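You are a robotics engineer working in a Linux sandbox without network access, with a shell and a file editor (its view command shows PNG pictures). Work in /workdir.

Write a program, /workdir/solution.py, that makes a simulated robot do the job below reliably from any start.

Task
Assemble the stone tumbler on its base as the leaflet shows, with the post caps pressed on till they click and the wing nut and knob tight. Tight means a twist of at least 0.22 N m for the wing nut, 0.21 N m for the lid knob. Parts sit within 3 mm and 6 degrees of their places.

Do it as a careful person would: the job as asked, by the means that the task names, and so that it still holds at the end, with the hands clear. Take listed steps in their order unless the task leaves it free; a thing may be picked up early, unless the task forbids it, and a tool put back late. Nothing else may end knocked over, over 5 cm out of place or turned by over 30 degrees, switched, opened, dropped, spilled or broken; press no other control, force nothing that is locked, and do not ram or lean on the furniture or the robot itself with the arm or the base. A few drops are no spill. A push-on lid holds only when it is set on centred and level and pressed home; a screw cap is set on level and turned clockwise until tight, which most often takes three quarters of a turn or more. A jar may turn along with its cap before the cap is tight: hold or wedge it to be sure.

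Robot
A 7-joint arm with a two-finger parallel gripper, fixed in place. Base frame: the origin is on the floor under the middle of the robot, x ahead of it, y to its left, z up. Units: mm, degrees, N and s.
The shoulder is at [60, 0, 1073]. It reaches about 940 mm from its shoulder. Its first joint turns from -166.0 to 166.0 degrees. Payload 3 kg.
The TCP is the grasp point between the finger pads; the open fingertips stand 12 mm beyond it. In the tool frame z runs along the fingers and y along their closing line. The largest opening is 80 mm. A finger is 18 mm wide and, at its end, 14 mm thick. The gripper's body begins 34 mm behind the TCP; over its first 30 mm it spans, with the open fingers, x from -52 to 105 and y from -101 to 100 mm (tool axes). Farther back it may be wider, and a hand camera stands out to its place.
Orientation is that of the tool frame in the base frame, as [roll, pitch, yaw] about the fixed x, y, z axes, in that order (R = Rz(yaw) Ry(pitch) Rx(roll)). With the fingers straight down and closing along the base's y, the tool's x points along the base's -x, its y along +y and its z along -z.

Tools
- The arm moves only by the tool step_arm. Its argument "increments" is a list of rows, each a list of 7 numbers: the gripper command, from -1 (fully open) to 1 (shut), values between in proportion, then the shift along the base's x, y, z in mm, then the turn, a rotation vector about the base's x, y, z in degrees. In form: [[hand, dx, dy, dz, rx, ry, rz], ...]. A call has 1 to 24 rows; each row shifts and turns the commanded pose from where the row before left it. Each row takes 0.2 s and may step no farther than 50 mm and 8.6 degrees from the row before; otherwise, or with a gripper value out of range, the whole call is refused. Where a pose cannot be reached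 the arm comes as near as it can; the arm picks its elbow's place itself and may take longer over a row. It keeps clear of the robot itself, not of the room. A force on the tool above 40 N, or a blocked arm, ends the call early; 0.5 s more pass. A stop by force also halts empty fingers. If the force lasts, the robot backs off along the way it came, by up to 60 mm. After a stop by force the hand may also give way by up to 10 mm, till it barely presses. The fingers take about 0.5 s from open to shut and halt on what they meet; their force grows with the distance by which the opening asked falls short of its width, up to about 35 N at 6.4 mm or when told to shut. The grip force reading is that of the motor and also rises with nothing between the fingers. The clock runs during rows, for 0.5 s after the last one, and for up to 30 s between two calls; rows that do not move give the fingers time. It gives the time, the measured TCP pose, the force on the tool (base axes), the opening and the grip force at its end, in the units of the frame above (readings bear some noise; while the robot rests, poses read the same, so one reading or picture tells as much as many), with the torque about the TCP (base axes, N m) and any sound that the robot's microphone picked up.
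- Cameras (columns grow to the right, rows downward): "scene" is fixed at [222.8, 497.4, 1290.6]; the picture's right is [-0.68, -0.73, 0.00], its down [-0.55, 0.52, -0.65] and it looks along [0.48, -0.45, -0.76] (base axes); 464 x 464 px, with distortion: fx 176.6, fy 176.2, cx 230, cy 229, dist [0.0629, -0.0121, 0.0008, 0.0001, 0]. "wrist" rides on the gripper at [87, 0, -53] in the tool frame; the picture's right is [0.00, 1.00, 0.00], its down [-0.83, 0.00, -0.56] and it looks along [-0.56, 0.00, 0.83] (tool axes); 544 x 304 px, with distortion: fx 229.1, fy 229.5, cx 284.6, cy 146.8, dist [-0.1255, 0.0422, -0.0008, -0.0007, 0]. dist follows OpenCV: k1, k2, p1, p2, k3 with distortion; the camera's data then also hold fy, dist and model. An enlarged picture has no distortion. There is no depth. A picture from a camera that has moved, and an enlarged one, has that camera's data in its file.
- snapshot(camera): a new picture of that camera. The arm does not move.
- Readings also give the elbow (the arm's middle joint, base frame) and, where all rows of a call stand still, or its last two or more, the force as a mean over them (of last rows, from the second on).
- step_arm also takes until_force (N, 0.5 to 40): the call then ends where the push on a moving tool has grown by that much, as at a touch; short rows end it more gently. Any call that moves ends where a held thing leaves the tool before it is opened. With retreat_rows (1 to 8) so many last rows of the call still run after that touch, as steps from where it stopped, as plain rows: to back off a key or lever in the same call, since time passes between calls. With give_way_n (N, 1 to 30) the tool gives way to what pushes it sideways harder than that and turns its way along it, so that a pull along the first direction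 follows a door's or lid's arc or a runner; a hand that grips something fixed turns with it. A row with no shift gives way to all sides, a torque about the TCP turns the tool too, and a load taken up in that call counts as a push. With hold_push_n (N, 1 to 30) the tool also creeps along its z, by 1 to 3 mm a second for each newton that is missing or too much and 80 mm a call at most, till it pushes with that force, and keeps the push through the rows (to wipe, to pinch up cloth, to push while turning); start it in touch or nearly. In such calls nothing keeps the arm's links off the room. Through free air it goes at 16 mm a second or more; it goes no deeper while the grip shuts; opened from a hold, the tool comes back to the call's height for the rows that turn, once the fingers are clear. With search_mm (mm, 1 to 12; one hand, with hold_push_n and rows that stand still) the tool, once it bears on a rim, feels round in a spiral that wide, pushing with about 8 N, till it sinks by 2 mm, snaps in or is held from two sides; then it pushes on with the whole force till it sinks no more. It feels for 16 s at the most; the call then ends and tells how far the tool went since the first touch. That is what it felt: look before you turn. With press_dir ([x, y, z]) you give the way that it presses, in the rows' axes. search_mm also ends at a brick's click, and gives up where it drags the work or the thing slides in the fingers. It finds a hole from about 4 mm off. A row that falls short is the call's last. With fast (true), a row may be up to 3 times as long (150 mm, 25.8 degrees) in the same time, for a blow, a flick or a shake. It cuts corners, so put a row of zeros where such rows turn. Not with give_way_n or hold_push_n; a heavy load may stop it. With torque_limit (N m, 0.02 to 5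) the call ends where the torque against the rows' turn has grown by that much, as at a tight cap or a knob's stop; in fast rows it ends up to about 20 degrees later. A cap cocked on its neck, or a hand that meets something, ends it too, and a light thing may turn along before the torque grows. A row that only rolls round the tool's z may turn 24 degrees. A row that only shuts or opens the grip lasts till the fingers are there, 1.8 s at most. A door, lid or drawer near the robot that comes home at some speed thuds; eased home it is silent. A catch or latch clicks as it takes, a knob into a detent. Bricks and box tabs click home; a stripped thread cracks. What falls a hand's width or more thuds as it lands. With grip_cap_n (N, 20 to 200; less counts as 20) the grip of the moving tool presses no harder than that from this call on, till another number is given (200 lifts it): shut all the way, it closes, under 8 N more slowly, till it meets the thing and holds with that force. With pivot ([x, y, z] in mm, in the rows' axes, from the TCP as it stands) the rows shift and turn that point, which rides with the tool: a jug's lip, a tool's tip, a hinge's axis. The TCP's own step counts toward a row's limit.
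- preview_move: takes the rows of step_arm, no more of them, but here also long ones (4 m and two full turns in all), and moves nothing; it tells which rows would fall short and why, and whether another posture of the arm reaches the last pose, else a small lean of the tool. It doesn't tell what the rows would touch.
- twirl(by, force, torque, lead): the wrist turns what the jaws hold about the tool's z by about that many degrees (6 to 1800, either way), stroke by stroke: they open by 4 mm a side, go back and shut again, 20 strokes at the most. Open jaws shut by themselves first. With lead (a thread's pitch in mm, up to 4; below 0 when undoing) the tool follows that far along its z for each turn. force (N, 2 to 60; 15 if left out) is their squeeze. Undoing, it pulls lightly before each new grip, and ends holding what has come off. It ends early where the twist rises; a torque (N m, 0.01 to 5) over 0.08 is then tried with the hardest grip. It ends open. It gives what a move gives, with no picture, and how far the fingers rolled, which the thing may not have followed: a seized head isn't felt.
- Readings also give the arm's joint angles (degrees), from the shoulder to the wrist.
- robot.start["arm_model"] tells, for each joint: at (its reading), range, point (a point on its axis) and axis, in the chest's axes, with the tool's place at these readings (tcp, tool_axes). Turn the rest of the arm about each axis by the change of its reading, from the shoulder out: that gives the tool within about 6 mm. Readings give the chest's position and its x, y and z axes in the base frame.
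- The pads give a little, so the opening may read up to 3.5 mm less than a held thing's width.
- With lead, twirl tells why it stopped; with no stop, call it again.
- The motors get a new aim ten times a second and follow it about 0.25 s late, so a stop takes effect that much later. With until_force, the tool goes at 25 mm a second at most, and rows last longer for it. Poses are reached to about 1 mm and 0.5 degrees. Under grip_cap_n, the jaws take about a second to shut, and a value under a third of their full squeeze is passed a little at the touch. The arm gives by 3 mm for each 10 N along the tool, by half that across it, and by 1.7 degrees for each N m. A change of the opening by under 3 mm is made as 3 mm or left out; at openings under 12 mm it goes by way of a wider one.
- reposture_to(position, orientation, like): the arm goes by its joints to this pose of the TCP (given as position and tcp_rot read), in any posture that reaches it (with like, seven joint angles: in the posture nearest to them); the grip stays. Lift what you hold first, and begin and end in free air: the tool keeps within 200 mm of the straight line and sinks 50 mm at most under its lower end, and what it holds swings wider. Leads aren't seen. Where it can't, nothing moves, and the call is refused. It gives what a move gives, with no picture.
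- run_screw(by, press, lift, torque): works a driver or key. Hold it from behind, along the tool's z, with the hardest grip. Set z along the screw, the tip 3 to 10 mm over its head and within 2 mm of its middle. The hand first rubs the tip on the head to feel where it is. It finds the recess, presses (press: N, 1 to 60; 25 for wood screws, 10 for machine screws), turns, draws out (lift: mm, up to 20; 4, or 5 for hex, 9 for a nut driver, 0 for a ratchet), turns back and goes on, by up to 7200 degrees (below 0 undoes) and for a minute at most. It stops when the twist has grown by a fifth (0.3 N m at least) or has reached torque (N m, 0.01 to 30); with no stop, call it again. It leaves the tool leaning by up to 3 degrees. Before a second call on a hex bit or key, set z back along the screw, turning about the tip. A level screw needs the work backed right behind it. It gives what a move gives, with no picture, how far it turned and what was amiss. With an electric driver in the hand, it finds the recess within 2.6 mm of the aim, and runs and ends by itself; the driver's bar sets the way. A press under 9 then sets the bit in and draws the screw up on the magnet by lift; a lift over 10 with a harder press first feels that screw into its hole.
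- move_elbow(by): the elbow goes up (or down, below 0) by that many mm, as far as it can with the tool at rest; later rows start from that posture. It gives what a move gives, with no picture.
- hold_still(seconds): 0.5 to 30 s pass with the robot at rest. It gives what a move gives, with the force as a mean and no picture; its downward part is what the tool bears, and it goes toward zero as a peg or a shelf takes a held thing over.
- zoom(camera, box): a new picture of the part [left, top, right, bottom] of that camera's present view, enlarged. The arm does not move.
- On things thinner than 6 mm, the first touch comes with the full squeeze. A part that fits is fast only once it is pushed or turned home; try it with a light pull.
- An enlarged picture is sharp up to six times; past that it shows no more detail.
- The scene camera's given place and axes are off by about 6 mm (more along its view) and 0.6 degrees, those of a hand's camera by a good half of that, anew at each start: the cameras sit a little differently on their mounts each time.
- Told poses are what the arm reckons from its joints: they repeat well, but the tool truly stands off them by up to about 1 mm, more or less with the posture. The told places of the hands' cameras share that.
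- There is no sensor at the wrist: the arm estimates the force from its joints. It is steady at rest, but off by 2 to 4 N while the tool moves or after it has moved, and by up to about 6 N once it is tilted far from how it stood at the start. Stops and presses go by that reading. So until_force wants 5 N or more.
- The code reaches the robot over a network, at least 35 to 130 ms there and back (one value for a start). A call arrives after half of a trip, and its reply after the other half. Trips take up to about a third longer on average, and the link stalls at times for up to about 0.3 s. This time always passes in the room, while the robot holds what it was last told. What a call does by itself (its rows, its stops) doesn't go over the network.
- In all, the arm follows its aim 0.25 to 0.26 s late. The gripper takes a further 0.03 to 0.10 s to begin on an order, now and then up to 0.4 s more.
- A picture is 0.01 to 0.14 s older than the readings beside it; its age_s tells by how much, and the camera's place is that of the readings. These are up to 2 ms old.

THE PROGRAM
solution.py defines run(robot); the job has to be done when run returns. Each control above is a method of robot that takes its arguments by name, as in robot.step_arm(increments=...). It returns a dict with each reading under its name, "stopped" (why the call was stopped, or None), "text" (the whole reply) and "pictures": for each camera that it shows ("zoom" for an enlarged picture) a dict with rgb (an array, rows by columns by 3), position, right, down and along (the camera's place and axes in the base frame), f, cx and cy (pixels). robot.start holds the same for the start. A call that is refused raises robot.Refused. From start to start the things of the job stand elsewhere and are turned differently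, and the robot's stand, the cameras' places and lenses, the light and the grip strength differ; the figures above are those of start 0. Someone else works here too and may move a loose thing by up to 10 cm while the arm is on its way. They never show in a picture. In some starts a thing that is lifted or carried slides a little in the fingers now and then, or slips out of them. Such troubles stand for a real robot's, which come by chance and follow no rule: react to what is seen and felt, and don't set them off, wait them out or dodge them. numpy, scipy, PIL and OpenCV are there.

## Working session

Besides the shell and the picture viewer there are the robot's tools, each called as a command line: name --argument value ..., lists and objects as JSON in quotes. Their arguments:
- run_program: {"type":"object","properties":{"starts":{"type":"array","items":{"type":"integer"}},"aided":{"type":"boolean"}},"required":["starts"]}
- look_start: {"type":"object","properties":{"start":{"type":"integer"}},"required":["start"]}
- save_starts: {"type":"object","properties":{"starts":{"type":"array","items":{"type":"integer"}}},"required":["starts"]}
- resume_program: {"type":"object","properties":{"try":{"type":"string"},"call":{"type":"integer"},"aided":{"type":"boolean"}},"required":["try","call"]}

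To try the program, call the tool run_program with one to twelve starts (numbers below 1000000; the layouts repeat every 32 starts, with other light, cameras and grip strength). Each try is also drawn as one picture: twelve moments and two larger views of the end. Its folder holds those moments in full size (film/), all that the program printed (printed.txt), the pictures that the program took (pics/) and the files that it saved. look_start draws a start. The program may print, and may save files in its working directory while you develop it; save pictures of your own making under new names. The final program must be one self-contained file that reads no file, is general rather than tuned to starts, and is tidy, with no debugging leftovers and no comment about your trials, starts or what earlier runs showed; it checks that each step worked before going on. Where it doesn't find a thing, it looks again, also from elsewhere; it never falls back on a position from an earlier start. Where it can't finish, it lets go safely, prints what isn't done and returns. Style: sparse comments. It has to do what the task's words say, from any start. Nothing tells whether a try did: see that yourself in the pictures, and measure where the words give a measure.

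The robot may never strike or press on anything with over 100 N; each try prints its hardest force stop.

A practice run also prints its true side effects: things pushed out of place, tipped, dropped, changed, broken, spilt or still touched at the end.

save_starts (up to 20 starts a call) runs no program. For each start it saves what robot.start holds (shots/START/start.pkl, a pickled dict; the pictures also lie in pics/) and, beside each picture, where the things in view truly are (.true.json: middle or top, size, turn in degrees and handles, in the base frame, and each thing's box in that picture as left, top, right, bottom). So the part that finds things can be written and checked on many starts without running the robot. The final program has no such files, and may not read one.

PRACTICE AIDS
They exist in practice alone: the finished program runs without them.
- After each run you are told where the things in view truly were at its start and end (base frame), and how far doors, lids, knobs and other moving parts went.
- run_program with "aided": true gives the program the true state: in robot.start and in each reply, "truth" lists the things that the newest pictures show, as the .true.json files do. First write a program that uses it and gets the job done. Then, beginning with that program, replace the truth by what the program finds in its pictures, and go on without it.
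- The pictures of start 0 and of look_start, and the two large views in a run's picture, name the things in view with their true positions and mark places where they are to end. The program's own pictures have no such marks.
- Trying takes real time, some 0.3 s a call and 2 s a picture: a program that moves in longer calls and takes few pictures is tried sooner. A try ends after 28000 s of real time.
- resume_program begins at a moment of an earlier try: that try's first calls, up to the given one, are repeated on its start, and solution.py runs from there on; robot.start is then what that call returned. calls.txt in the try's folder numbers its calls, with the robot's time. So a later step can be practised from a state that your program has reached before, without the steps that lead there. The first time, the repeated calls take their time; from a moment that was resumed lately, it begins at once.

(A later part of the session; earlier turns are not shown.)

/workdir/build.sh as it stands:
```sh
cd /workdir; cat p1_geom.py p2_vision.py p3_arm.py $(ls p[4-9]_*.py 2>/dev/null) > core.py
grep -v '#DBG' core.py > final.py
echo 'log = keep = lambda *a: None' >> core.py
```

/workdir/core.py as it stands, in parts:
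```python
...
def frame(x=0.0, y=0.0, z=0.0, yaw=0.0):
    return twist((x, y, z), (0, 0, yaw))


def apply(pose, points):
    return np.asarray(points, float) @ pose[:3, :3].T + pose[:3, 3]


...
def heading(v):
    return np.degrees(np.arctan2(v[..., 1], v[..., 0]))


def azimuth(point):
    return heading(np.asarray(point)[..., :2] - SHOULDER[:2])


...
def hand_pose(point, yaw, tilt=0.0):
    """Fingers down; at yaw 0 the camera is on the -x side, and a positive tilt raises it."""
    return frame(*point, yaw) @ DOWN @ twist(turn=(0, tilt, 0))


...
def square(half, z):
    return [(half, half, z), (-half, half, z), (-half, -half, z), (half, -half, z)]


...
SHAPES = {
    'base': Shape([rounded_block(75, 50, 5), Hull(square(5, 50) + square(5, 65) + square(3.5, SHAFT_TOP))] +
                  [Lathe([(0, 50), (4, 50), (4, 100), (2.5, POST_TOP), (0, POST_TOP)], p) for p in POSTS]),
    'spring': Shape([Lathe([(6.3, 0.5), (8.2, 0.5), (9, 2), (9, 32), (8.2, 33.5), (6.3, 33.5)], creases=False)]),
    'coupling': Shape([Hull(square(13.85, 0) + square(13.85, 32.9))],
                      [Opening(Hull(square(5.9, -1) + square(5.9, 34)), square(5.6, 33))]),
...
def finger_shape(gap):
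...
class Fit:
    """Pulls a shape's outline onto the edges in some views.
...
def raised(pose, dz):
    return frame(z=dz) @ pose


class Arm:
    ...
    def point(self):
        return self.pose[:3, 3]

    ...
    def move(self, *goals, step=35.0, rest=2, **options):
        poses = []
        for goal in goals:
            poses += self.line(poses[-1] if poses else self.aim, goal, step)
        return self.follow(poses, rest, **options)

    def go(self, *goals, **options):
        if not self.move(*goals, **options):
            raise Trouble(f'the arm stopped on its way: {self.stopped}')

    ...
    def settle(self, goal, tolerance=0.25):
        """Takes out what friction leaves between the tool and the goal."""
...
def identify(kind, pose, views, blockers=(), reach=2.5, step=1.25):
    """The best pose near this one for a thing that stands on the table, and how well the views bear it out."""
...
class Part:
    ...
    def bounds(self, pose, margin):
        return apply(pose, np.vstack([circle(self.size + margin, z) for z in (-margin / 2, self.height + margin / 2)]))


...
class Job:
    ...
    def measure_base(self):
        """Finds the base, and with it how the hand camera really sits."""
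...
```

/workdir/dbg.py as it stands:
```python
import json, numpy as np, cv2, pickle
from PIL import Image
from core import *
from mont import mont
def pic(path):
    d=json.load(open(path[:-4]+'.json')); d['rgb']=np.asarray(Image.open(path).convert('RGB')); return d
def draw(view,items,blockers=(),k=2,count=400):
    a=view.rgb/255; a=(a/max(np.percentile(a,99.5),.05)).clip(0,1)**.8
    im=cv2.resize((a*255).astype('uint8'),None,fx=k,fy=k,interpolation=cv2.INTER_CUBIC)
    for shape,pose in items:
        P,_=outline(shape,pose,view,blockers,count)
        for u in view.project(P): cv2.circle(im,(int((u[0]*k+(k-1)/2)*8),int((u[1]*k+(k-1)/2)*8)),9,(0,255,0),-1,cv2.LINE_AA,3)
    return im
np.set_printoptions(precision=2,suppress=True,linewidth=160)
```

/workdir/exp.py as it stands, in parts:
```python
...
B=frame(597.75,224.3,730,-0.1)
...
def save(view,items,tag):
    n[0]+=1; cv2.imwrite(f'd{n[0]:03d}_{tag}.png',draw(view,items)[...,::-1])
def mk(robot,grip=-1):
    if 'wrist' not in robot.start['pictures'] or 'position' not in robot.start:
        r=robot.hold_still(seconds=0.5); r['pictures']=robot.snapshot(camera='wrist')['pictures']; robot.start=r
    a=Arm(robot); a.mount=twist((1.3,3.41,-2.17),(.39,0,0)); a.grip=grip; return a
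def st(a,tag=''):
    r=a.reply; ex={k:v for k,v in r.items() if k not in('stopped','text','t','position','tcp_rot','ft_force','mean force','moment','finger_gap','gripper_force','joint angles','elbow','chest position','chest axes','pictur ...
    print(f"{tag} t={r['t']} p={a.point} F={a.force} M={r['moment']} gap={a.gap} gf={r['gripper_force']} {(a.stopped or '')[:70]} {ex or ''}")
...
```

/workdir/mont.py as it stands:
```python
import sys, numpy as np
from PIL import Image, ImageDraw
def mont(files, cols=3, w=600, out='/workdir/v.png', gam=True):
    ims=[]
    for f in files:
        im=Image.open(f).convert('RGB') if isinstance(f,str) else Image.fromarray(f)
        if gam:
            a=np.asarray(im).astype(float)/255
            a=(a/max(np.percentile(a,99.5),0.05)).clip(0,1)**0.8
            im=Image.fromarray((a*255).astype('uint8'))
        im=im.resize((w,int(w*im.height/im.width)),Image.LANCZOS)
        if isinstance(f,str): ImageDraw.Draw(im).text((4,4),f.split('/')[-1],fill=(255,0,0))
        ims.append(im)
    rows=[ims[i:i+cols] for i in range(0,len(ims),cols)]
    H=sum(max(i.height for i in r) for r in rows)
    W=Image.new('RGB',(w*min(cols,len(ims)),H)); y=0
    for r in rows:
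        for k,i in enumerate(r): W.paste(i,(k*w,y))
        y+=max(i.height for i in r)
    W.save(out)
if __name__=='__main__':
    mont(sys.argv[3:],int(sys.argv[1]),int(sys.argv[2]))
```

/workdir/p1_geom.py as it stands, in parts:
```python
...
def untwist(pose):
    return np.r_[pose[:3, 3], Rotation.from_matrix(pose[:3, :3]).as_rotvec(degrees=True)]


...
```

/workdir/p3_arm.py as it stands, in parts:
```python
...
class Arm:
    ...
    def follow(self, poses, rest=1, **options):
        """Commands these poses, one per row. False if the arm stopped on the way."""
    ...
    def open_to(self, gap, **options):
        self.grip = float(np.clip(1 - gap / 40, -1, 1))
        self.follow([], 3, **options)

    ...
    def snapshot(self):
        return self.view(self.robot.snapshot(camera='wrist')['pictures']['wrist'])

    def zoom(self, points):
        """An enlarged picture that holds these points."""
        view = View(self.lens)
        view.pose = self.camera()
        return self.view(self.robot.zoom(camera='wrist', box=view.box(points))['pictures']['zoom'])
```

run_program --starts '[5]' --aided true

```text
start 5: the program ran to its end; ended at 1578 s after 665 calls; force stops 1, the hardest at 40 N; side effects: none; picture: runs/027_start5/film.png
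truly, at the start (base frame, mm): drive coupling middle [775.0, 210.0, 746.0], turned 96.0 degrees; coil spring middle [501.0, 362.0, 747.0], turned -132.0 degrees; coil spring middle [741.0, 254.0, 747.0], turned -86.0 degrees; coil spring middle [684.0, 109.0, 747.0], turned -136.0 degrees; coil spring middle [727.0, 196.0, 747.0], turned -52.0 degrees; bowl platform middle [645.0, -65.0, 794.0], turned 176.0 degrees; bowl cushion middle [513.0, -31.0, 735.0], turned 5.0 degrees; tumbler bowl middle [692.0, 411.0, 767.0], turned 65.0 degrees; steel spacer middle [499.0, 84.0, 735.0], turned -111.0 degrees; bowl lid middle [452.0, 556.0, 744.0], turned -98.0 degrees; nylon washer middle [415.0, 318.0, 735.0], turned -85.0 degrees; post cap middle [558.0, 350.0, 740.0], turned 46.0 degrees; post cap middle [410.0, 197.0, 740.0], turned 161.0 degrees; post cap middle [458.0, 229.0, 740.0], turned -144.0 degrees; post cap middle [398.0, 19.0, 740.0], turned -121.0 degrees; wing nut middle [437.0, -52.0, 739.0], turned -147.0 degrees
truly, at the end (base frame, mm): bowl platform middle [599.0, 224.0, 878.0], turned -180.0 degrees; bowl cushion middle [513.0, -31.0, 735.0], turned 5.0 degrees; tumbler bowl middle [692.0, 411.0, 767.0], turned 65.0 degrees; steel spacer middle [499.0, 84.0, 735.0], turned -111.0 degrees; bowl lid middle [452.0, 556.0, 744.0], turned -98.0 degrees; nylon washer middle [415.0, 318.0, 735.0], turned -85.0 degrees; post cap middle [558.0, 350.0, 740.0], turned 47.0 degrees; post cap middle [648.0, 275.0, 829.0], turned 161.0 degrees; post cap middle [548.0, 175.0, 829.0], turned -143.0 degrees; post cap middle [548.0, 275.0, 829.0], turned -147.0 degrees; wing nut middle [437.0, -52.0, 739.0], turned -147.0 degrees; lid knob middle [451.0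, -114.0, 739.0], turned -154.0 degrees
Setback: the arm stopped on its way: stopped in row 5: the held thing left the tool; the commanded pose is now the measured one.
Setback: the cap does not go onto its place.
Setback: the cap is not where it was seen.
Setback: the fingers did not find the cap.
Setback: the cap is nowhere to be seen.
Setback: the cap is not where it was seen.
Setback: the cap is nowhere to be seen.
Setback: the cap is nowhere to be seen.
Setback: the cap is nowhere to be seen.
Setback: there is no room to grip the cap.
Setback: the cap is nowhere to be seen.
Setback: the cap is nowhere to be seen.
Not finished: too many setbacks. Still to be fitted: cap, cushion, bowl, spacer, nut, lid, washer, knob.
real 1151
```

```bash
cd /workdir && grep -v '^found' runs/027_start5/log.txt | cut -c1-190 | head -220
```

```text
guess [597.07 225.93 730.     0.     0.    88.62] 0.11 0.36
guess [280.99 280.01 730.     0.     0.    91.62] 0.11 0.24
guess [276. 424. 730.   0.   0.   9.] 0.07 0.18
wrist [597.   222.93 730.     0.     0.    88.62] 0.26
PRINT cal [  2.18   1.17   9.87  -0.36   0.03   0.29 599.1  225.7  729.3    0.02] 2.94 1.18
PRINT cal [  2.18   1.16   9.88  -0.36   0.03   0.29 599.1  225.71 729.29   0.02] 2.97 1.18
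straighten [-23.8  -8.5  35.6 129.8   6.   57.4 -49.4]
straighten [  4.6  -7.    8.1 129.9   1.   57.1 -45.5]
GRASP coupling 0.08 tilt 0.00 coupling@[0 0] 111.40
confirm coupling [-0.25 -1.04  1.54] 0.90 0.81 0.74
   # 0 [([775.0, 210.0, 746.0], 0)]
  gap 27.60 [ 0.66  1.24 -0.04]
  held [-0.35  0.66  0.24  0.28 -1.31  0.49] 0.65
   # 1 [([775.0, 211.0, 747.0], 0)]
   ! 52 step_arm stopped in row 5: the held thing left the tool; the commanded pose is now the measured one  [775.1, 211.1, 857.4] []
PRINT Setback: the arm stopped on its way: stopped in row 5: the held thing left the tool; the commanded pose is now the measured one.
straighten [ -2.4  -6.6  14.7 129.5   1.8  56.8 -46.9]
GRASP coupling 0.07 tilt 0.00 coupling@[0 0] 196.70
confirm coupling [ 0.11  0.04 -0.14] 0.90 0.83 0.69
   # 2 [([774.0, 210.0, 746.0], 0)]
  gap 27.60 [-0.13  1.12 -0.16]
  held [-0.32  0.63  0.28  0.25 -1.37  0.14] 0.67
   # 3 [([774.0, 211.0, 747.0], 0)]
  held [-0.71  0.31  0.18 -0.86  0.21 -0.94] 0.68
   # 4 [([598.0, 226.0, 837.0], 0)]
  touch 2.80 [-3.62 -1.48  6.28]
  put coupling@[0 0] lift 0.00 at [ 0.23 -0.02 -0.2   0.4   0.1   0.06] [-4.66  0.01  6.1 ]
  seated [ 0.91  0.03 -0.24 -0.07 -1.12 -0.15] 0.91 0.79
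   # 5 [([599.0, 225.0, 796.0], 0)]
GRASP spring 0.70 tilt 0.00 spring@[50 50] 229.50
confirm spring [-0.14  0.07  0.  ] 0.87 0.56 0.67
   # 6 [([501.0, 362.0, 747.0], 0)]
  gap 18.00 [-0.15  1.65 -2.53]
  held [ 0.43  0.69  0.05  0.45 -3.32  0.2 ] 0.62
   # 7 [([502.0, 361.0, 747.0], 0)]
  held [-1.13  0.48  0.3  -0.21 -0.41 -0.13] 0.63
   # 8 [([649.0, 276.0, 872.0], 0)]
  touch 2.70 [-0.93  2.96  5.39]
  put spring@[50 50] lift 0.00 at [ 0.56 -0.35 -0.3  -0.25 -0.26  0.  ] [0.1  3.3  4.61]
  seated [ 1.66  1.14  0.16  1.56 -0.66  0.  ] 0.82 0.78
   # 9 [([649.0, 275.0, 797.0], 0)]
GRASP spring 0.70 tilt 0.00 spring@[ 50 -50] 263.80
confirm spring [-0.6   0.71  0.  ] 0.83 0.56 0.63
   # 10 [([684.0, 109.0, 747.0], 0)]
  gap 18.00 [ 0.84  0.07 -1.74]
  held [-0.64  0.71  0.55  0.52 -4.17  0.05] 0.64
   # 11 [([684.0, 109.0, 747.0], 0)]
  held [-0.13  0.82  0.49  0.58 -2.95  0.05] 0.58
   # 12 [([649.0, 176.0, 872.0], 1)]
  touch 2.80 [-1.1  -1.28 -0.79]
  put spring@[ 50 -50] lift 0.00 at [ 0.47  0.34 -0.2   0.17 -0.1   0.  ] [-1.5  1.7 -1.1]
  seated [ 1.62  1.4  -0.52  1.28 -0.88 -0.  ] 0.84 0.80
   # 13 [([649.0, 176.0, 797.0], 0)]
GRASP spring 0.76 tilt 0.00 spring@[-50  50] 300.20
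confirm spring [-0.49 -0.09  0.  ] 0.82 0.48 0.63
   # 14 [([741.0, 254.0, 747.0], 0)]
  gap 18.30 [ 1.2   1.64 -1.45]
  held [-0.92  0.3   0.71 -0.71 -1.41 -0.13] 0.61
   # 15 [([742.0, 255.0, 747.0], 0)]
  held [-1.32  0.27  1.02 -0.71 -1.86 -0.17] 0.63
   # 16 [([548.0, 276.0, 872.0], 0)]
  touch 2.90 [-2.05  1.25  7.05]
  put spring@[-50  50] lift 0.00 at [-0.12  0.3  -0.1   0.17 -0.1  -0.2 ] [-0.57  0.65  7.01]
  seated [-0.13  1.25 -2.58 -0.11 -0.36  0.  ] 0.83 0.62
   # 17 [([549.0, 276.0, 797.0], 0)]
straighten [ -4.4  -7.   16.8 129.7   2.3  56.9 -46.8]
GRASP spring 0.80 tilt 6.00 spring@[-50 -50] 345.70
confirm spring [ 0.52 -0.49  0.  ] 0.82 0.65 0.69
   # 18 [([727.0, 196.0, 747.0], 0)]
  gap 18.60 [ 0.09  2.03 -1.19]
  held [-2.2   0.73  2.3  -0.7  -0.13 -0.5 ] 0.57
   # 19 [([727.0, 197.0, 747.0], 0)]
  held [ 1.45  0.58 -0.36 -0.23 -2.85  0.07] 0.62
   # 20 [([548.0, 175.0, 872.0], 0)]
  touch 2.70 [-0.38 -2.39  0.28]
  put spring@[-50 -50] lift 0.00 at [ 0.66  0.34 -0.3   0.33  0.15 -0.03] [ 0.  -0.1  0. ]
  seated [ 1.72  0.77 -0.77 -0.06 -1.02 -0.  ] 0.86 0.79
   # 21 [([549.0, 176.0, 797.0], 0)]
GRASP platform 0.00 tilt 0.00 platform@[0 0] 383.30
confirm platform [-0.19  0.63 -0.58] 0.67 0.96 0.74
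   # 22 [([645.0, -65.0, 794.0], 0)]
  gap 5.40 [ 1.91  2.53 -1.14]
  held [ 0.06  0.31 -0.65 -0.06  0.26  0.14] 0.69
   # 23 [([645.0, -65.0, 794.0], 0)]
  held [ 1.08  0.51 -1.42 -0.   -0.1   0.17] 0.78
   # 24 [([599.0, 224.0, 919.0], 0)]
  touch 2.70 [0.2  1.32 0.65]
  put platform@[0 0] lift 0.00 at [-0.38  0.13 -0.3  -0.05 -0.09 -0.11] [-0.3  2.4 -3.3]
  seated [-0.98  0.01  1.21 -0.04 -0.37 -0.25] 0.63 0.71
   # 25 [([598.0, 224.0, 878.0], 0)]
   # 26 [([598.0, 224.0, 878.0], 0)]
  rod [ -0.45  -0.52 213.55] 0.56 0.28
GRASP cap 0.70 tilt 0.00 cap@[50 50] 419.90
confirm cap [-0.85 -0.28 -0.  ] 0.97 0.95 0.75
   # 27 [([410.0, 197.0, 740.0], 0)]
  gap 17.40 [ 2.5   0.59 -1.88]
  held [-1.48  0.42  1.55 -0.3  -0.02 -0.1 ] 0.72
   # 28 [([411.0, 197.0, 740.0], 0)]
  held [-2.58  0.31  1.87 -0.71  3.51  0.01] 0.77
   # 29 [([648.0, 276.0, 865.0], 0)]
  touch 4.70 [-0.19  0.2   1.55]
  put cap@[50 50] lift 0.00 at [-0.12  0.2   1.7   0.   -0.   -0.  ] [-0.4  0.2  1.2]
  press 835.60 [-1.17 -0.09  4.18] 
  press 835.50 [-2.08 -0.51  6.36] 
  press 835.40 [-4.67 -0.2   8.7 ] 
   ! 230 step_arm None snap [648.7, 276.4, 834.4] []
  press 834.40 [-5.8  -0.49 11.2 ] snap
  seated [-0.03  0.42  1.01  1.31 -0.68  0.  ] 0.92 0.93
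   # 30 [([648.0, 275.0, 829.0], 0)]
straighten [ -4.9  -7.   17.2 129.7   2.6  57.  -47. ]
GRASP cap 0.71 tilt 0.00 cap@[-50 -50] 472.20
confirm cap [-0.01 -0.89 -0.  ] 0.96 0.92 0.77
   # 31 [([458.0, 229.0, 740.0], 0)]
  gap 16.50 [ 0.51  0.27 -1.41]
  held [-1.21  0.56  1.23 -0.23 -2.03 -0.1 ] 0.68
   # 32 [([458.0, 230.0, 740.0], 1)]
  held [-3.2   0.5   1.79 -0.43  4.02 -0.22] 0.84
   # 33 [([547.0, 175.0, 865.0], 0)]
  touch 4.30 [ 0.5 -0.2  1. ]
  put cap@[-50 -50] lift 0.00 at [ 0.13 -0.13  1.3  -0.03  0.09  0.  ] [ 2.4  1.4 -0.4]
  press 836.00 [1.25 0.88 3.42] 
  press 835.90 [0.28 0.49 5.95] 
  press 835.80 [-0.52  0.22  8.15] 
   ! 261 step_arm None snap [549.6, 175.5, 835.1] []
  press 835.10 [-4.01 -0.64 12.3 ] snap
  seated [ 0.38 -0.09  1.23  0.55 -1.63 -0.  ] 0.98 0.97
   # 34 [([548.0, 175.0, 829.0], 0)]
GRASP cap 1.34 tilt 12.00 cap@[-50  50] 515.50
confirm cap [ 0.09 -0.14  0.  ] 0.97 0.89 0.81
   # 35 [([398.0, 19.0, 740.0], 0)]
  gap 17.10 [-0.42  2.95 -1.57]
  held [-0.93  0.57  1.41 -0.13 -0.15 -0.02] 0.84
   # 36 [([398.0, 19.0, 740.0], 0)]
  held [-1.85  0.54  2.09  0.25  4.93  0.18] 0.81
   # 37 [([548.0, 275.0, 864.0], 5)]
  touch 10.20 [ 9.5 -0.1 -8.2]
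  put cap@[-50  50] lift 0.00 at [ 0.64 -0.93 16.18 -0.49 -1.2  -0.36] [ 1.9 -0.2 -0.4]
PRINT Setback: the cap does not go onto its place.
  held [-2.02  0.66  2.06  0.43  6.19  0.21] 0.89
   # 38 [([557.0, -100.0, 761.0], 5)]
  touch 0.80 [ 2.2 -0.5 -0.4]
  touch 3.80 [-0.1  0.3  0.8]
  put cap@[ -41. -326.] TABLE lift 0.00 at [ 0.78 -0.25  0.8  -0.11  0.08  0.12] [ 0.3  2.2 -0.7]
straighten [ -6.6  -6.9  19.  129.7   2.5  56.9 -46.8]
GRASP cap 0.70 tilt 0.00 cap@[-50  50] 621.20
confirm cap [-1.02  0.32 -0.  ] 0.97 0.90 0.77
   # 39 [([556.0, -101.0, 740.0], 0)]
  gap 16.50 [-0.27  1.07  0.6 ]
  held [-1.19  0.57  1.27  0.24  1.94 -0.19] 0.76
   # 40 [([556.0, -101.0, 740.0], 1)]
  held [-2.12  0.57  1.49  0.77  2.64 -0.41] 0.84
   # 41 [([548.0, 275.0, 865.0], 1)]
  touch 4.60 [ 0.17  0.28 -0.26]
  put cap@[-50  50] lift 0.00 at [0.53 0.19 1.6  0.23 0.19 0.2 ] [-0.5  3.1 -1.3]
  press 835.40 [-1.46  2.61  2.21] 
  press 835.40 [-2.46  2.12  4.56] 
  press 835.30 [-3.29  1.71  6.61] 
   ! 337 step_arm None snap [549.4, 275.2, 834.2] []
  press 834.20 [-4.71 -1.09 10.54] snap
  seated [ 0.4   0.25  0.89  0.91 -1.04 -0.  ] 0.99 0.97
   # 42 [([548.0, 275.0, 829.0], 0)]
GRASP cap 1.26 tilt 12.00 cap@[ 50 -50] 661.80
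confirm cap [-4.94  6.86 -0.  ] 0.11 0.01 0.12
   # 43 
PRINT Setback: the cap is not where it was seen.
straighten [ -1.9  -7.1  14.3 130.    2.2  56.5 -46.5]
GRASP cap 5.09 tilt 30.00 cap@[ 50 -50] 716.20
confirm cap [ 1.05 -1.19 -0.  ] 0.85 0.43 0.67
   # 44 [([558.0, 350.0, 740.0], 0)]
   ! 373 step_arm stopped in row 1: the force on the tool passed its limit at 40 N (the readings are from after the stop); the commanded pose is now the measured one  [557.8, 350.1, 745.5] [
  gap 27.30 [0.32 2.87 3.13]
PRINT Setback: the fingers did not find the cap.
straighten [ 42.8  -7.7 -29.3 129.6  -4.6  57.3 -41.6]
straighten [ -0.4  -6.7  12.7 129.5   2.   56.8 -46.4]
PRINT Setback: the cap is nowhere to be seen.
straighten [ -7.6  -7.2  19.6 129.6   3.1  57.3 -47.5]
GRASP cap 1.27 tilt 12.00 cap@[ 50 -50] 919.60
confirm cap [-5.25 -5.11 -0.  ] 0.12 0.28 0.23
   # 45 
PRINT Setback: the cap is not where it was seen.
straighten [  9.4  -7.1   3.3 130.1   0.   56.9 -45. ]
straighten [  1.2  -7.3  11.3 130.2   1.8  56.9 -46.1]
straighten [  2.7  -6.5   9.8 129.2   1.4  57.5 -45.9]
PRINT Setback: the cap is nowhere to be seen.
straighten [  2.1  -6.7  10.4 129.6   1.6  56.9 -46.3]
PRINT Setback: the cap is nowhere to be seen.
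straighten [ -4.7  -7.1  17.1 129.5   2.3  57.4 -46.7]
straighten [ -1.2  -6.9  13.5 129.8   2.1  56.7 -46.5]
PRINT Setback: the cap is nowhere to be seen.
straighten [ -0.6  -6.5  13.1 129.1   1.6  57.8 -46.3]
PRINT Setback: there is no room to grip the cap.
straighten [-15.3  -7.7  27.4 129.6   4.1  57.4 -47.7]
PRINT Setback: the cap is nowhere to be seen.
straighten [  4.2  -6.3   8.3 129.1   0.9  57.3 -45.7]
straighten [  0.2  -6.9  12.  129.8   1.7  56.8 -46.4]
PRINT Setback: the cap is nowhere to be seen.
PRINT Not finished: too many setbacks. Still to be fitted: cap, cushion, bowl, spacer, nut, lid, washer, knob.
```

View /workdir/runs/027_start5/film.png

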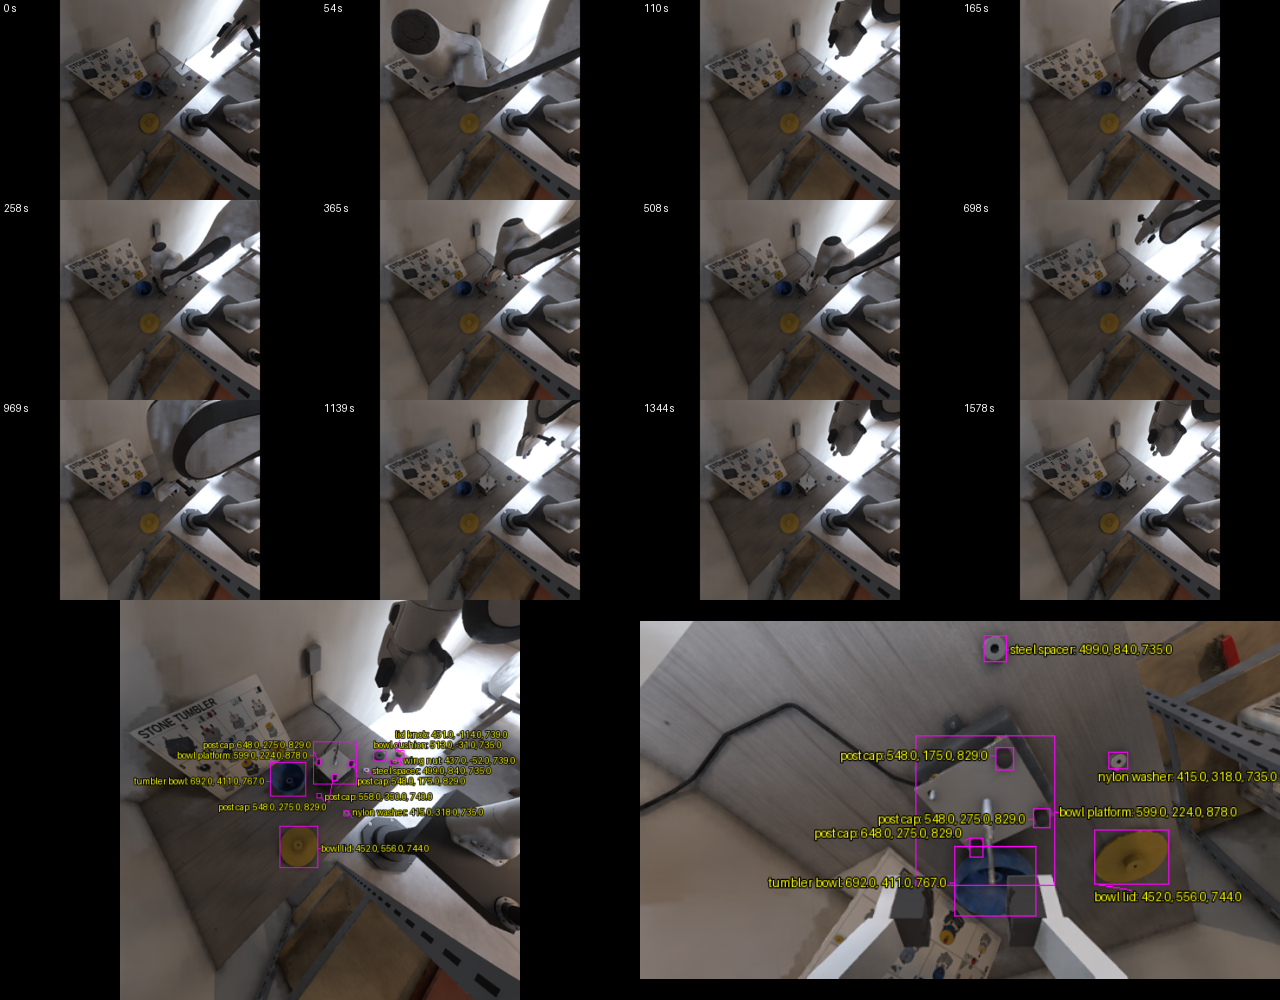

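```bash
cd /workdir/runs/027_start5 && sed -n 366,376p calls.txt | cut -c1-330; grep '^found' log.txt | head -17; grep '^found cap' log.txt | sed -n 9,30p; python3 ../../mont.py 3 600 d043* d044* d045* d036* d037* d038*
```

```text
366 734.3 s step_arm
367 735.7 s step_arm
368 735.8 s zoom
369 737.2 s step_arm
370 739.8 s step_arm
371 740.7 s step_arm
372 741.7 s step_arm
373 742.5 s step_arm
374 744.1 s step_arm
375 746.9 s step_arm
376 752.0 s step_arm
found cap [399.17  19.4    0.02] 0.87
found cap [411.61 198.15   0.02] 0.82
found washer [416.57 318.15   0.02] 0.79
found cap [459.1  230.67   0.02] 0.75
found spring [501.56 361.93   0.02] 0.73
found coupling [775.36 212.02   3.79] 0.71
found spacer [500.4   84.43   0.02] 0.69
found bowl [693.54 411.74   0.02] 0.68
found spring [685.39 108.24   0.02] 0.65
found spring [727.86 197.     0.02] 0.64
found spring [742.84 254.51   0.02] 0.63
found lid [453.   556.16   0.02] 0.61
found knob [ 451.71 -114.34    0.02] 0.54
found platform [646.57 -64.16  86.19] 0.53
found cap [560.31 350.7    0.02] 0.51
found cushion [513.18 -31.57   0.02] 0.50
found nut [437.94 -51.84  34.79] 0.45
found cap [556.7  -99.3    0.02] 0.82
found cap [337.72 639.38   0.02] 0.35
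found cap [559.06 350.7    0.02] 0.54
found cap [345.22 661.88   0.02] 0.28
found cap [600.38 139.46   0.02] 0.29
```

View /workdir/v.png

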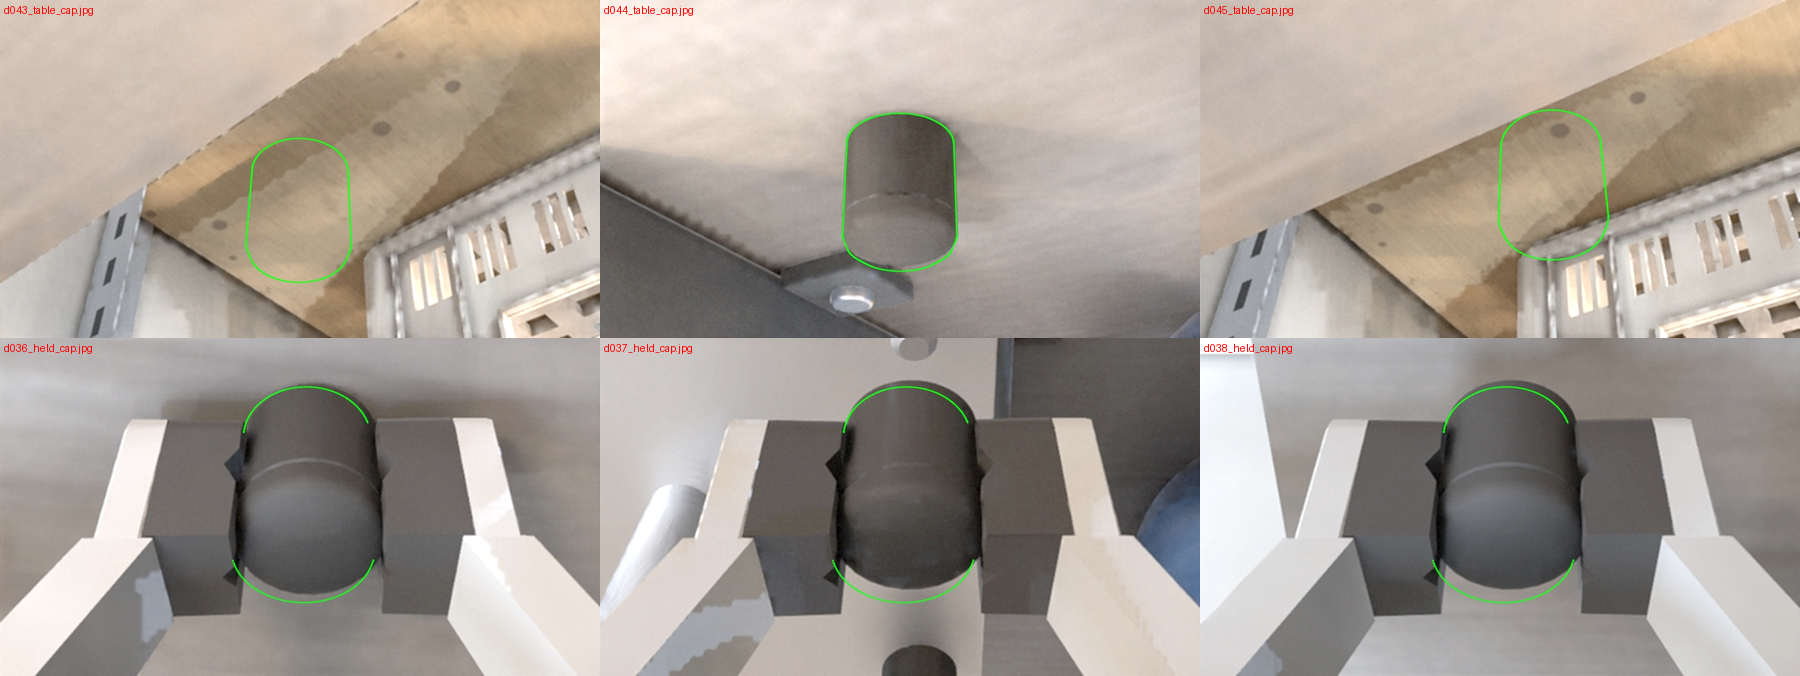

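```bash
cd /workdir && cat > solution.py <<'E'
import sys; sys.path.insert(0,'/workdir')
from exp import *
def run(robot):
    print(robot.start['text'])
    a=mk(robot,1-26.5/40); st(a); print(untwist(a.pose@DOWN))
    robot.snapshot(camera='wrist'); robot.zoom(camera='scene',box=[190,190,280,280])
    for k in range(3):
        a.follow([],3); st(a)
    a.open_to(22); st(a); a.open_to(0); st(a); robot.snapshot(camera='wrist')
E
```

```text
(no output)
```

resume_program --try "027_start5" --call 372

```text
start 5: the program ran to its end; ended at 750 s after 10 calls; force stops 0; side effects: tu cap0 is still touched; picture: runs/028_start5/film.png
truly, at the start (base frame, mm): drive coupling middle [775.0, 210.0, 746.0], turned 96.0 degrees; coil spring middle [501.0, 362.0, 747.0], turned -132.0 degrees; coil spring middle [741.0, 254.0, 747.0], turned -86.0 degrees; coil spring middle [684.0, 109.0, 747.0], turned -136.0 degrees; coil spring middle [727.0, 196.0, 747.0], turned -52.0 degrees; bowl platform middle [645.0, -65.0, 794.0], turned 176.0 degrees; bowl cushion middle [513.0, -31.0, 735.0], turned 5.0 degrees; tumbler bowl middle [692.0, 411.0, 767.0], turned 65.0 degrees; steel spacer middle [499.0, 84.0, 735.0], turned -111.0 degrees; bowl lid middle [452.0, 556.0, 744.0], turned -98.0 degrees; nylon washer middle [415.0, 318.0, 735.0], turned -85.0 degrees; post cap middle [558.0, 350.0, 740.0], turned 46.0 degrees; post cap middle [410.0, 197.0, 740.0], turned 161.0 degrees; post cap middle [458.0, 229.0, 740.0], turned -144.0 degrees; post cap middle [398.0, 19.0, 740.0], turned -121.0 degrees; wing nut middle [437.0, -52.0, 739.0], turned -147.0 degrees
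truly, at the end (base frame, mm): coil spring middle [649.0, 276.0, 797.0], turned -124.0 degrees; bowl platform middle [599.0, 224.0, 878.0], turned -180.0 degrees; bowl cushion middle [513.0, -31.0, 735.0], turned 5.0 degrees; tumbler bowl middle [692.0, 411.0, 767.0], turned 65.0 degrees; steel spacer middle [499.0, 84.0, 735.0], turned -111.0 degrees; bowl lid middle [452.0, 556.0, 744.0], turned -98.0 degrees; nylon washer middle [415.0, 318.0, 735.0], turned -85.0 degrees; post cap middle [558.0, 350.0, 740.0], turned 46.0 degrees; post cap middle [648.0, 275.0, 829.0], turned 161.0 degrees; post cap middle [548.0, 175.0, 829.0], turned -143.0 degrees; wing nut middle [437.0, -52.0, 739.0], turned -147.0 degrees; lid knob middle [451.0, -114.0, 739.0], turned -154.0 degrees; leaflet middle [930.0, 479.0, 863.0], turned -88.0 degrees
t: 741.7
position: [558.2, 350.5, 745.2]
tcp_rot: [179.9, 30.2, 150.0]
ft_force: [2.1, 3.5, 1.3]
moment: [-0.05, -0.05, -0.07]
finger_gap: 26.4
gripper_force: 0.1
joint angles: [54.7, 43.0, -17.7, 113.3, -48.5, 22.6, 117.3]
elbow: [238.2, 208.0, 1250.1]
joints allow a turn about the tool's z of: [70.0, -340.0]
chest position: [0.1, 0.2, 1073.0]
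chest axes: [[1.0, 0.0, 0.0], [0.0, 1.0, 0.0], [0.0, 0.0, 1.0]]
 t=742.8 p=[558.2 350.5 745.2] F=[2.07 3.5  1.24] M=[-0.08, -0.08, -0.08] gap=26.4 gf=0.1  
[558.2  350.5  745.2   -7.81 -29.53 -29.27]
 t=744.3 p=[558.2 350.5 745.2] F=[2.12 3.51 1.22] M=[-0.09, -0.04, -0.07] gap=26.4 gf=0.0  
 t=745.5 p=[558.2 350.5 745.2] F=[2.12 3.5  1.21] M=[-0.09, -0.08, -0.08] gap=26.4 gf=0.0  
 t=746.7 p=[558.2 350.5 745.2] F=[2.11 3.5  1.2 ] M=[-0.07, -0.05, -0.08] gap=26.4 gf=0.1  
 t=748.1 p=[557.8 350.  745.2] F=[1.98 3.35 0.64] M=[-0.08, -0.04, -0.13] gap=22.2 gf=0.1  
 t=749.5 p=[557.6 349.9 745.3] F=[0.42 2.22 1.06] M=[-0.02, -0.12, -0.15] gap=17.1 gf=38.3
```

```bash
cd /workdir && cat > solution.py <<'E'
import sys; sys.path.insert(0,'/workdir')
from exp import *
import core
def run(robot):
    j=Job(robot); a=j.arm; j.measure_base(); B=j.bench.base
    S=SHAPES['cap']; P=frame(458,229,B[2,3]); az=azimuth(P[:3,3]); V=[]
    for z in (40,80,150):
        out=[]
        for yaw in (-90,0,90,180):
            a.go(hand_pose(P[:3,3]+(0,0,max(z,150)),az+yaw),hand_pose(P[:3,3]+(0,0,z+ (75 if z<100 else 0)),az+yaw),rest=4) if 0 else None
    P=frame(398,19,B[2,3]); az=azimuth(P[:3,3])+0
    P=frame(410,197,B[2,3]); az=azimuth(P[:3,3])
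    for z in (150,90,50):
        for yaw in ((-90,0,90,180) if z!=90 else (180,90,0,-90)):
            a.go(raised(a.pose,max(880-a.point[2],0)),hand_pose(P[:3,3]+(0,0,150),az+yaw),hand_pose(P[:3,3]+(0,0,z),az+yaw),rest=4)
            v=a.zoom(bounds('cap',P,8)); p=identify('cap',P,[v],(),3,.5)[0]; f=Fit(S,p,[v],(2,2,0,0,0,0),reach=.8); V.append((z,yaw,v.told,f.pose))
        m=np.mean([x[3][:3,3] for x in V[-4:]],0)
        print(z,m,[ (y,(frame(yaw=-az-y)[:2,:2]@(p[:2,3]-m[:2])).round(2).tolist()) for _,y,_,p in V[-4:]])
    for g in (0,20,50,80):
        a.open_to(g); a.follow([],3); v=a.zoom(apply(a.pose,square(12,-10)+square(12,14)+[(0,g/2+20,0),(0,-g/2-20,0)])); save(v,[(finger_shape(round(a.gap)),v.tool)],'f'); print(a.gap)
E
sh build.sh
```

```text
(no output)
```

run_program --starts '[5]' --aided true

```text
start 5: the program ran to its end; ended at 120 s after 58 calls; force stops 0; side effects: none; picture: runs/029_start5/film.png
truly, at the start (base frame, mm): drive coupling middle [775.0, 210.0, 746.0], turned 96.0 degrees; coil spring middle [501.0, 362.0, 747.0], turned -132.0 degrees; coil spring middle [741.0, 254.0, 747.0], turned -86.0 degrees; coil spring middle [684.0, 109.0, 747.0], turned -136.0 degrees; coil spring middle [727.0, 196.0, 747.0], turned -52.0 degrees; bowl platform middle [645.0, -65.0, 794.0], turned 176.0 degrees; bowl cushion middle [513.0, -31.0, 735.0], turned 5.0 degrees; tumbler bowl middle [692.0, 411.0, 767.0], turned 65.0 degrees; steel spacer middle [499.0, 84.0, 735.0], turned -111.0 degrees; bowl lid middle [452.0, 556.0, 744.0], turned -98.0 degrees; nylon washer middle [415.0, 318.0, 735.0], turned -85.0 degrees; post cap middle [558.0, 350.0, 740.0], turned 46.0 degrees; post cap middle [410.0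, 197.0, 740.0], turned 161.0 degrees; post cap middle [458.0, 229.0, 740.0], turned -144.0 degrees; post cap middle [398.0, 19.0, 740.0], turned -121.0 degrees; wing nut middle [437.0, -52.0, 739.0], turned -147.0 degrees
truly, at the end (base frame, mm): drive coupling middle [775.0, 210.0, 746.0], turned 96.0 degrees; coil spring middle [501.0, 362.0, 747.0], turned -132.0 degrees; coil spring middle [741.0, 254.0, 747.0], turned -86.0 degrees; coil spring middle [684.0, 109.0, 747.0], turned -136.0 degrees; coil spring middle [727.0, 196.0, 747.0], turned -52.0 degrees; bowl platform middle [645.0, -65.0, 794.0], turned 176.0 degrees; bowl cushion middle [513.0, -31.0, 735.0], turned 5.0 degrees; tumbler bowl middle [692.0, 411.0, 767.0], turned 65.0 degrees; steel spacer middle [499.0, 84.0, 735.0], turned -111.0 degrees; bowl lid middle [452.0, 556.0, 744.0], turned -98.0 degrees; nylon washer middle [415.0, 318.0, 735.0], turned -85.0 degrees; post cap middle [558.0, 350.0, 740.0], turned 46.0 degrees; post cap middle [410.0, 197.0, 740.0], turned 161.0 degrees; post cap middle [458.0, 229.0, 740.0], turned -144.0 degrees; post cap middle [398.0, 19.0, 740.0], turned -121.0 degrees; wing nut middle [437.0, -52.0, 739.0], turned -147.0 degrees
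cal [  2.31   0.86  10.51  -0.33   0.01   0.25 599.13 225.72 728.5    0.05] 3.304725425430038 1.1224022452691265
cal [  2.31   0.83  10.56  -0.33   0.01   0.25 599.13 225.73 728.44   0.04] 3.3105404896377526 1.1282876602851097
150 [410.79 197.54 728.44] [(-90, [0.43, -0.07]), (0, [0.57, 0.2]), (90, [0.48, 0.19]), (180, [0.3, 0.25])]
90 [410.73 197.48 728.44] [(180, [0.27, 0.21]), (90, [0.55, 0.08]), (0, [0.26, 0.21]), (-90, [0.56, 0.09])]
50 [410.6  197.58 728.44] [(-90, [-0.09, 0.11]), (0, [0.35, -0.16]), (90, [0.36, 0.14]), (180, [0.32, 0.28])]
0.0
20.1
50.1
80.1
```

```bash
cd /workdir/runs/029_start5 && python3 ../../mont.py 2 800 d00*_f.png
```

```text
(no output)
```

View /workdir/v.png

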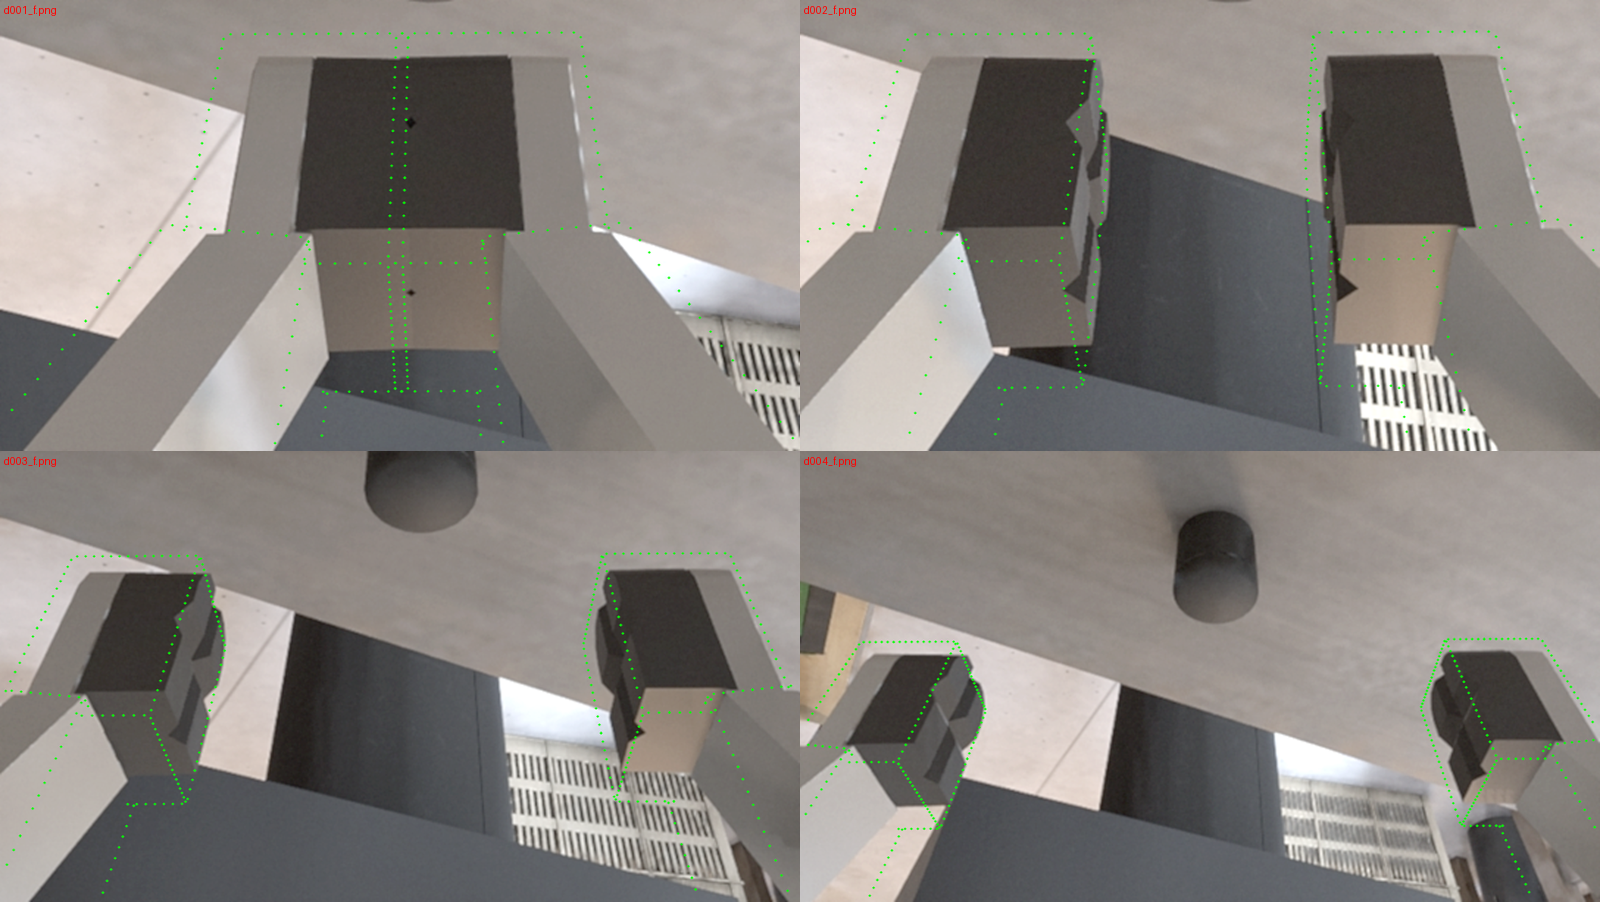

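```bash
cd /workdir && cat > solution.py <<'E'
import sys; sys.path.insert(0,'/workdir')
from exp import *
import core
def run(robot):
    D={}; cal=core.calibrate
    def spy(views,base): D['cal']=views; D['B0']=base; return cal(views,base)
    core.calibrate=spy; core.print=lambda *a:0
    j=Job(robot); a=j.arm; j.measure_base(); B=j.bench.base; D['B']=B; D['mount']=a.mount; D['f']=[]; core.calibrate=cal
    y=heading(B[:2,0])
    a.go(hand_pose(apply(B,(22,0,200)),y))
    for g in (80,30,0):
        a.open_to(g); a.follow([],3); v=a.zoom(apply(a.pose,square(12,-10)+square(12,14)+[(0,g/2+20,0),(0,-g/2-20,0)])); D['f'].append((a.gap,v))
    a.go(hand_pose(apply(B,(22,0,130)),y)); a.settle(a.aim); a.go(hand_pose(apply(B,(22,0,72)),y),step=6)
    a.move(hand_pose(apply(B,(22,0,55)),y),step=1,until_force=6); z=[a.point[2]]; F=[a.force[2]]
    for k in range(2): a.follow([raised(a.aim,-1.5)],3); z.append(a.point[2]); F.append(a.force[2])
    print(untwist(a.mount),untwist(B),'touch',np.array(z)-62,np.array(F)); D['touch']=z
    a.go(hand_pose(apply(B,(22,0,200)),y))
    for v in D['cal']+[v for _,v in D['f']]: v.__dict__.pop('tones',None); v.hidden_by=[]
    pickle.dump(D,open('cal.pkl','wb'))
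E
```

```text
(no output)
```

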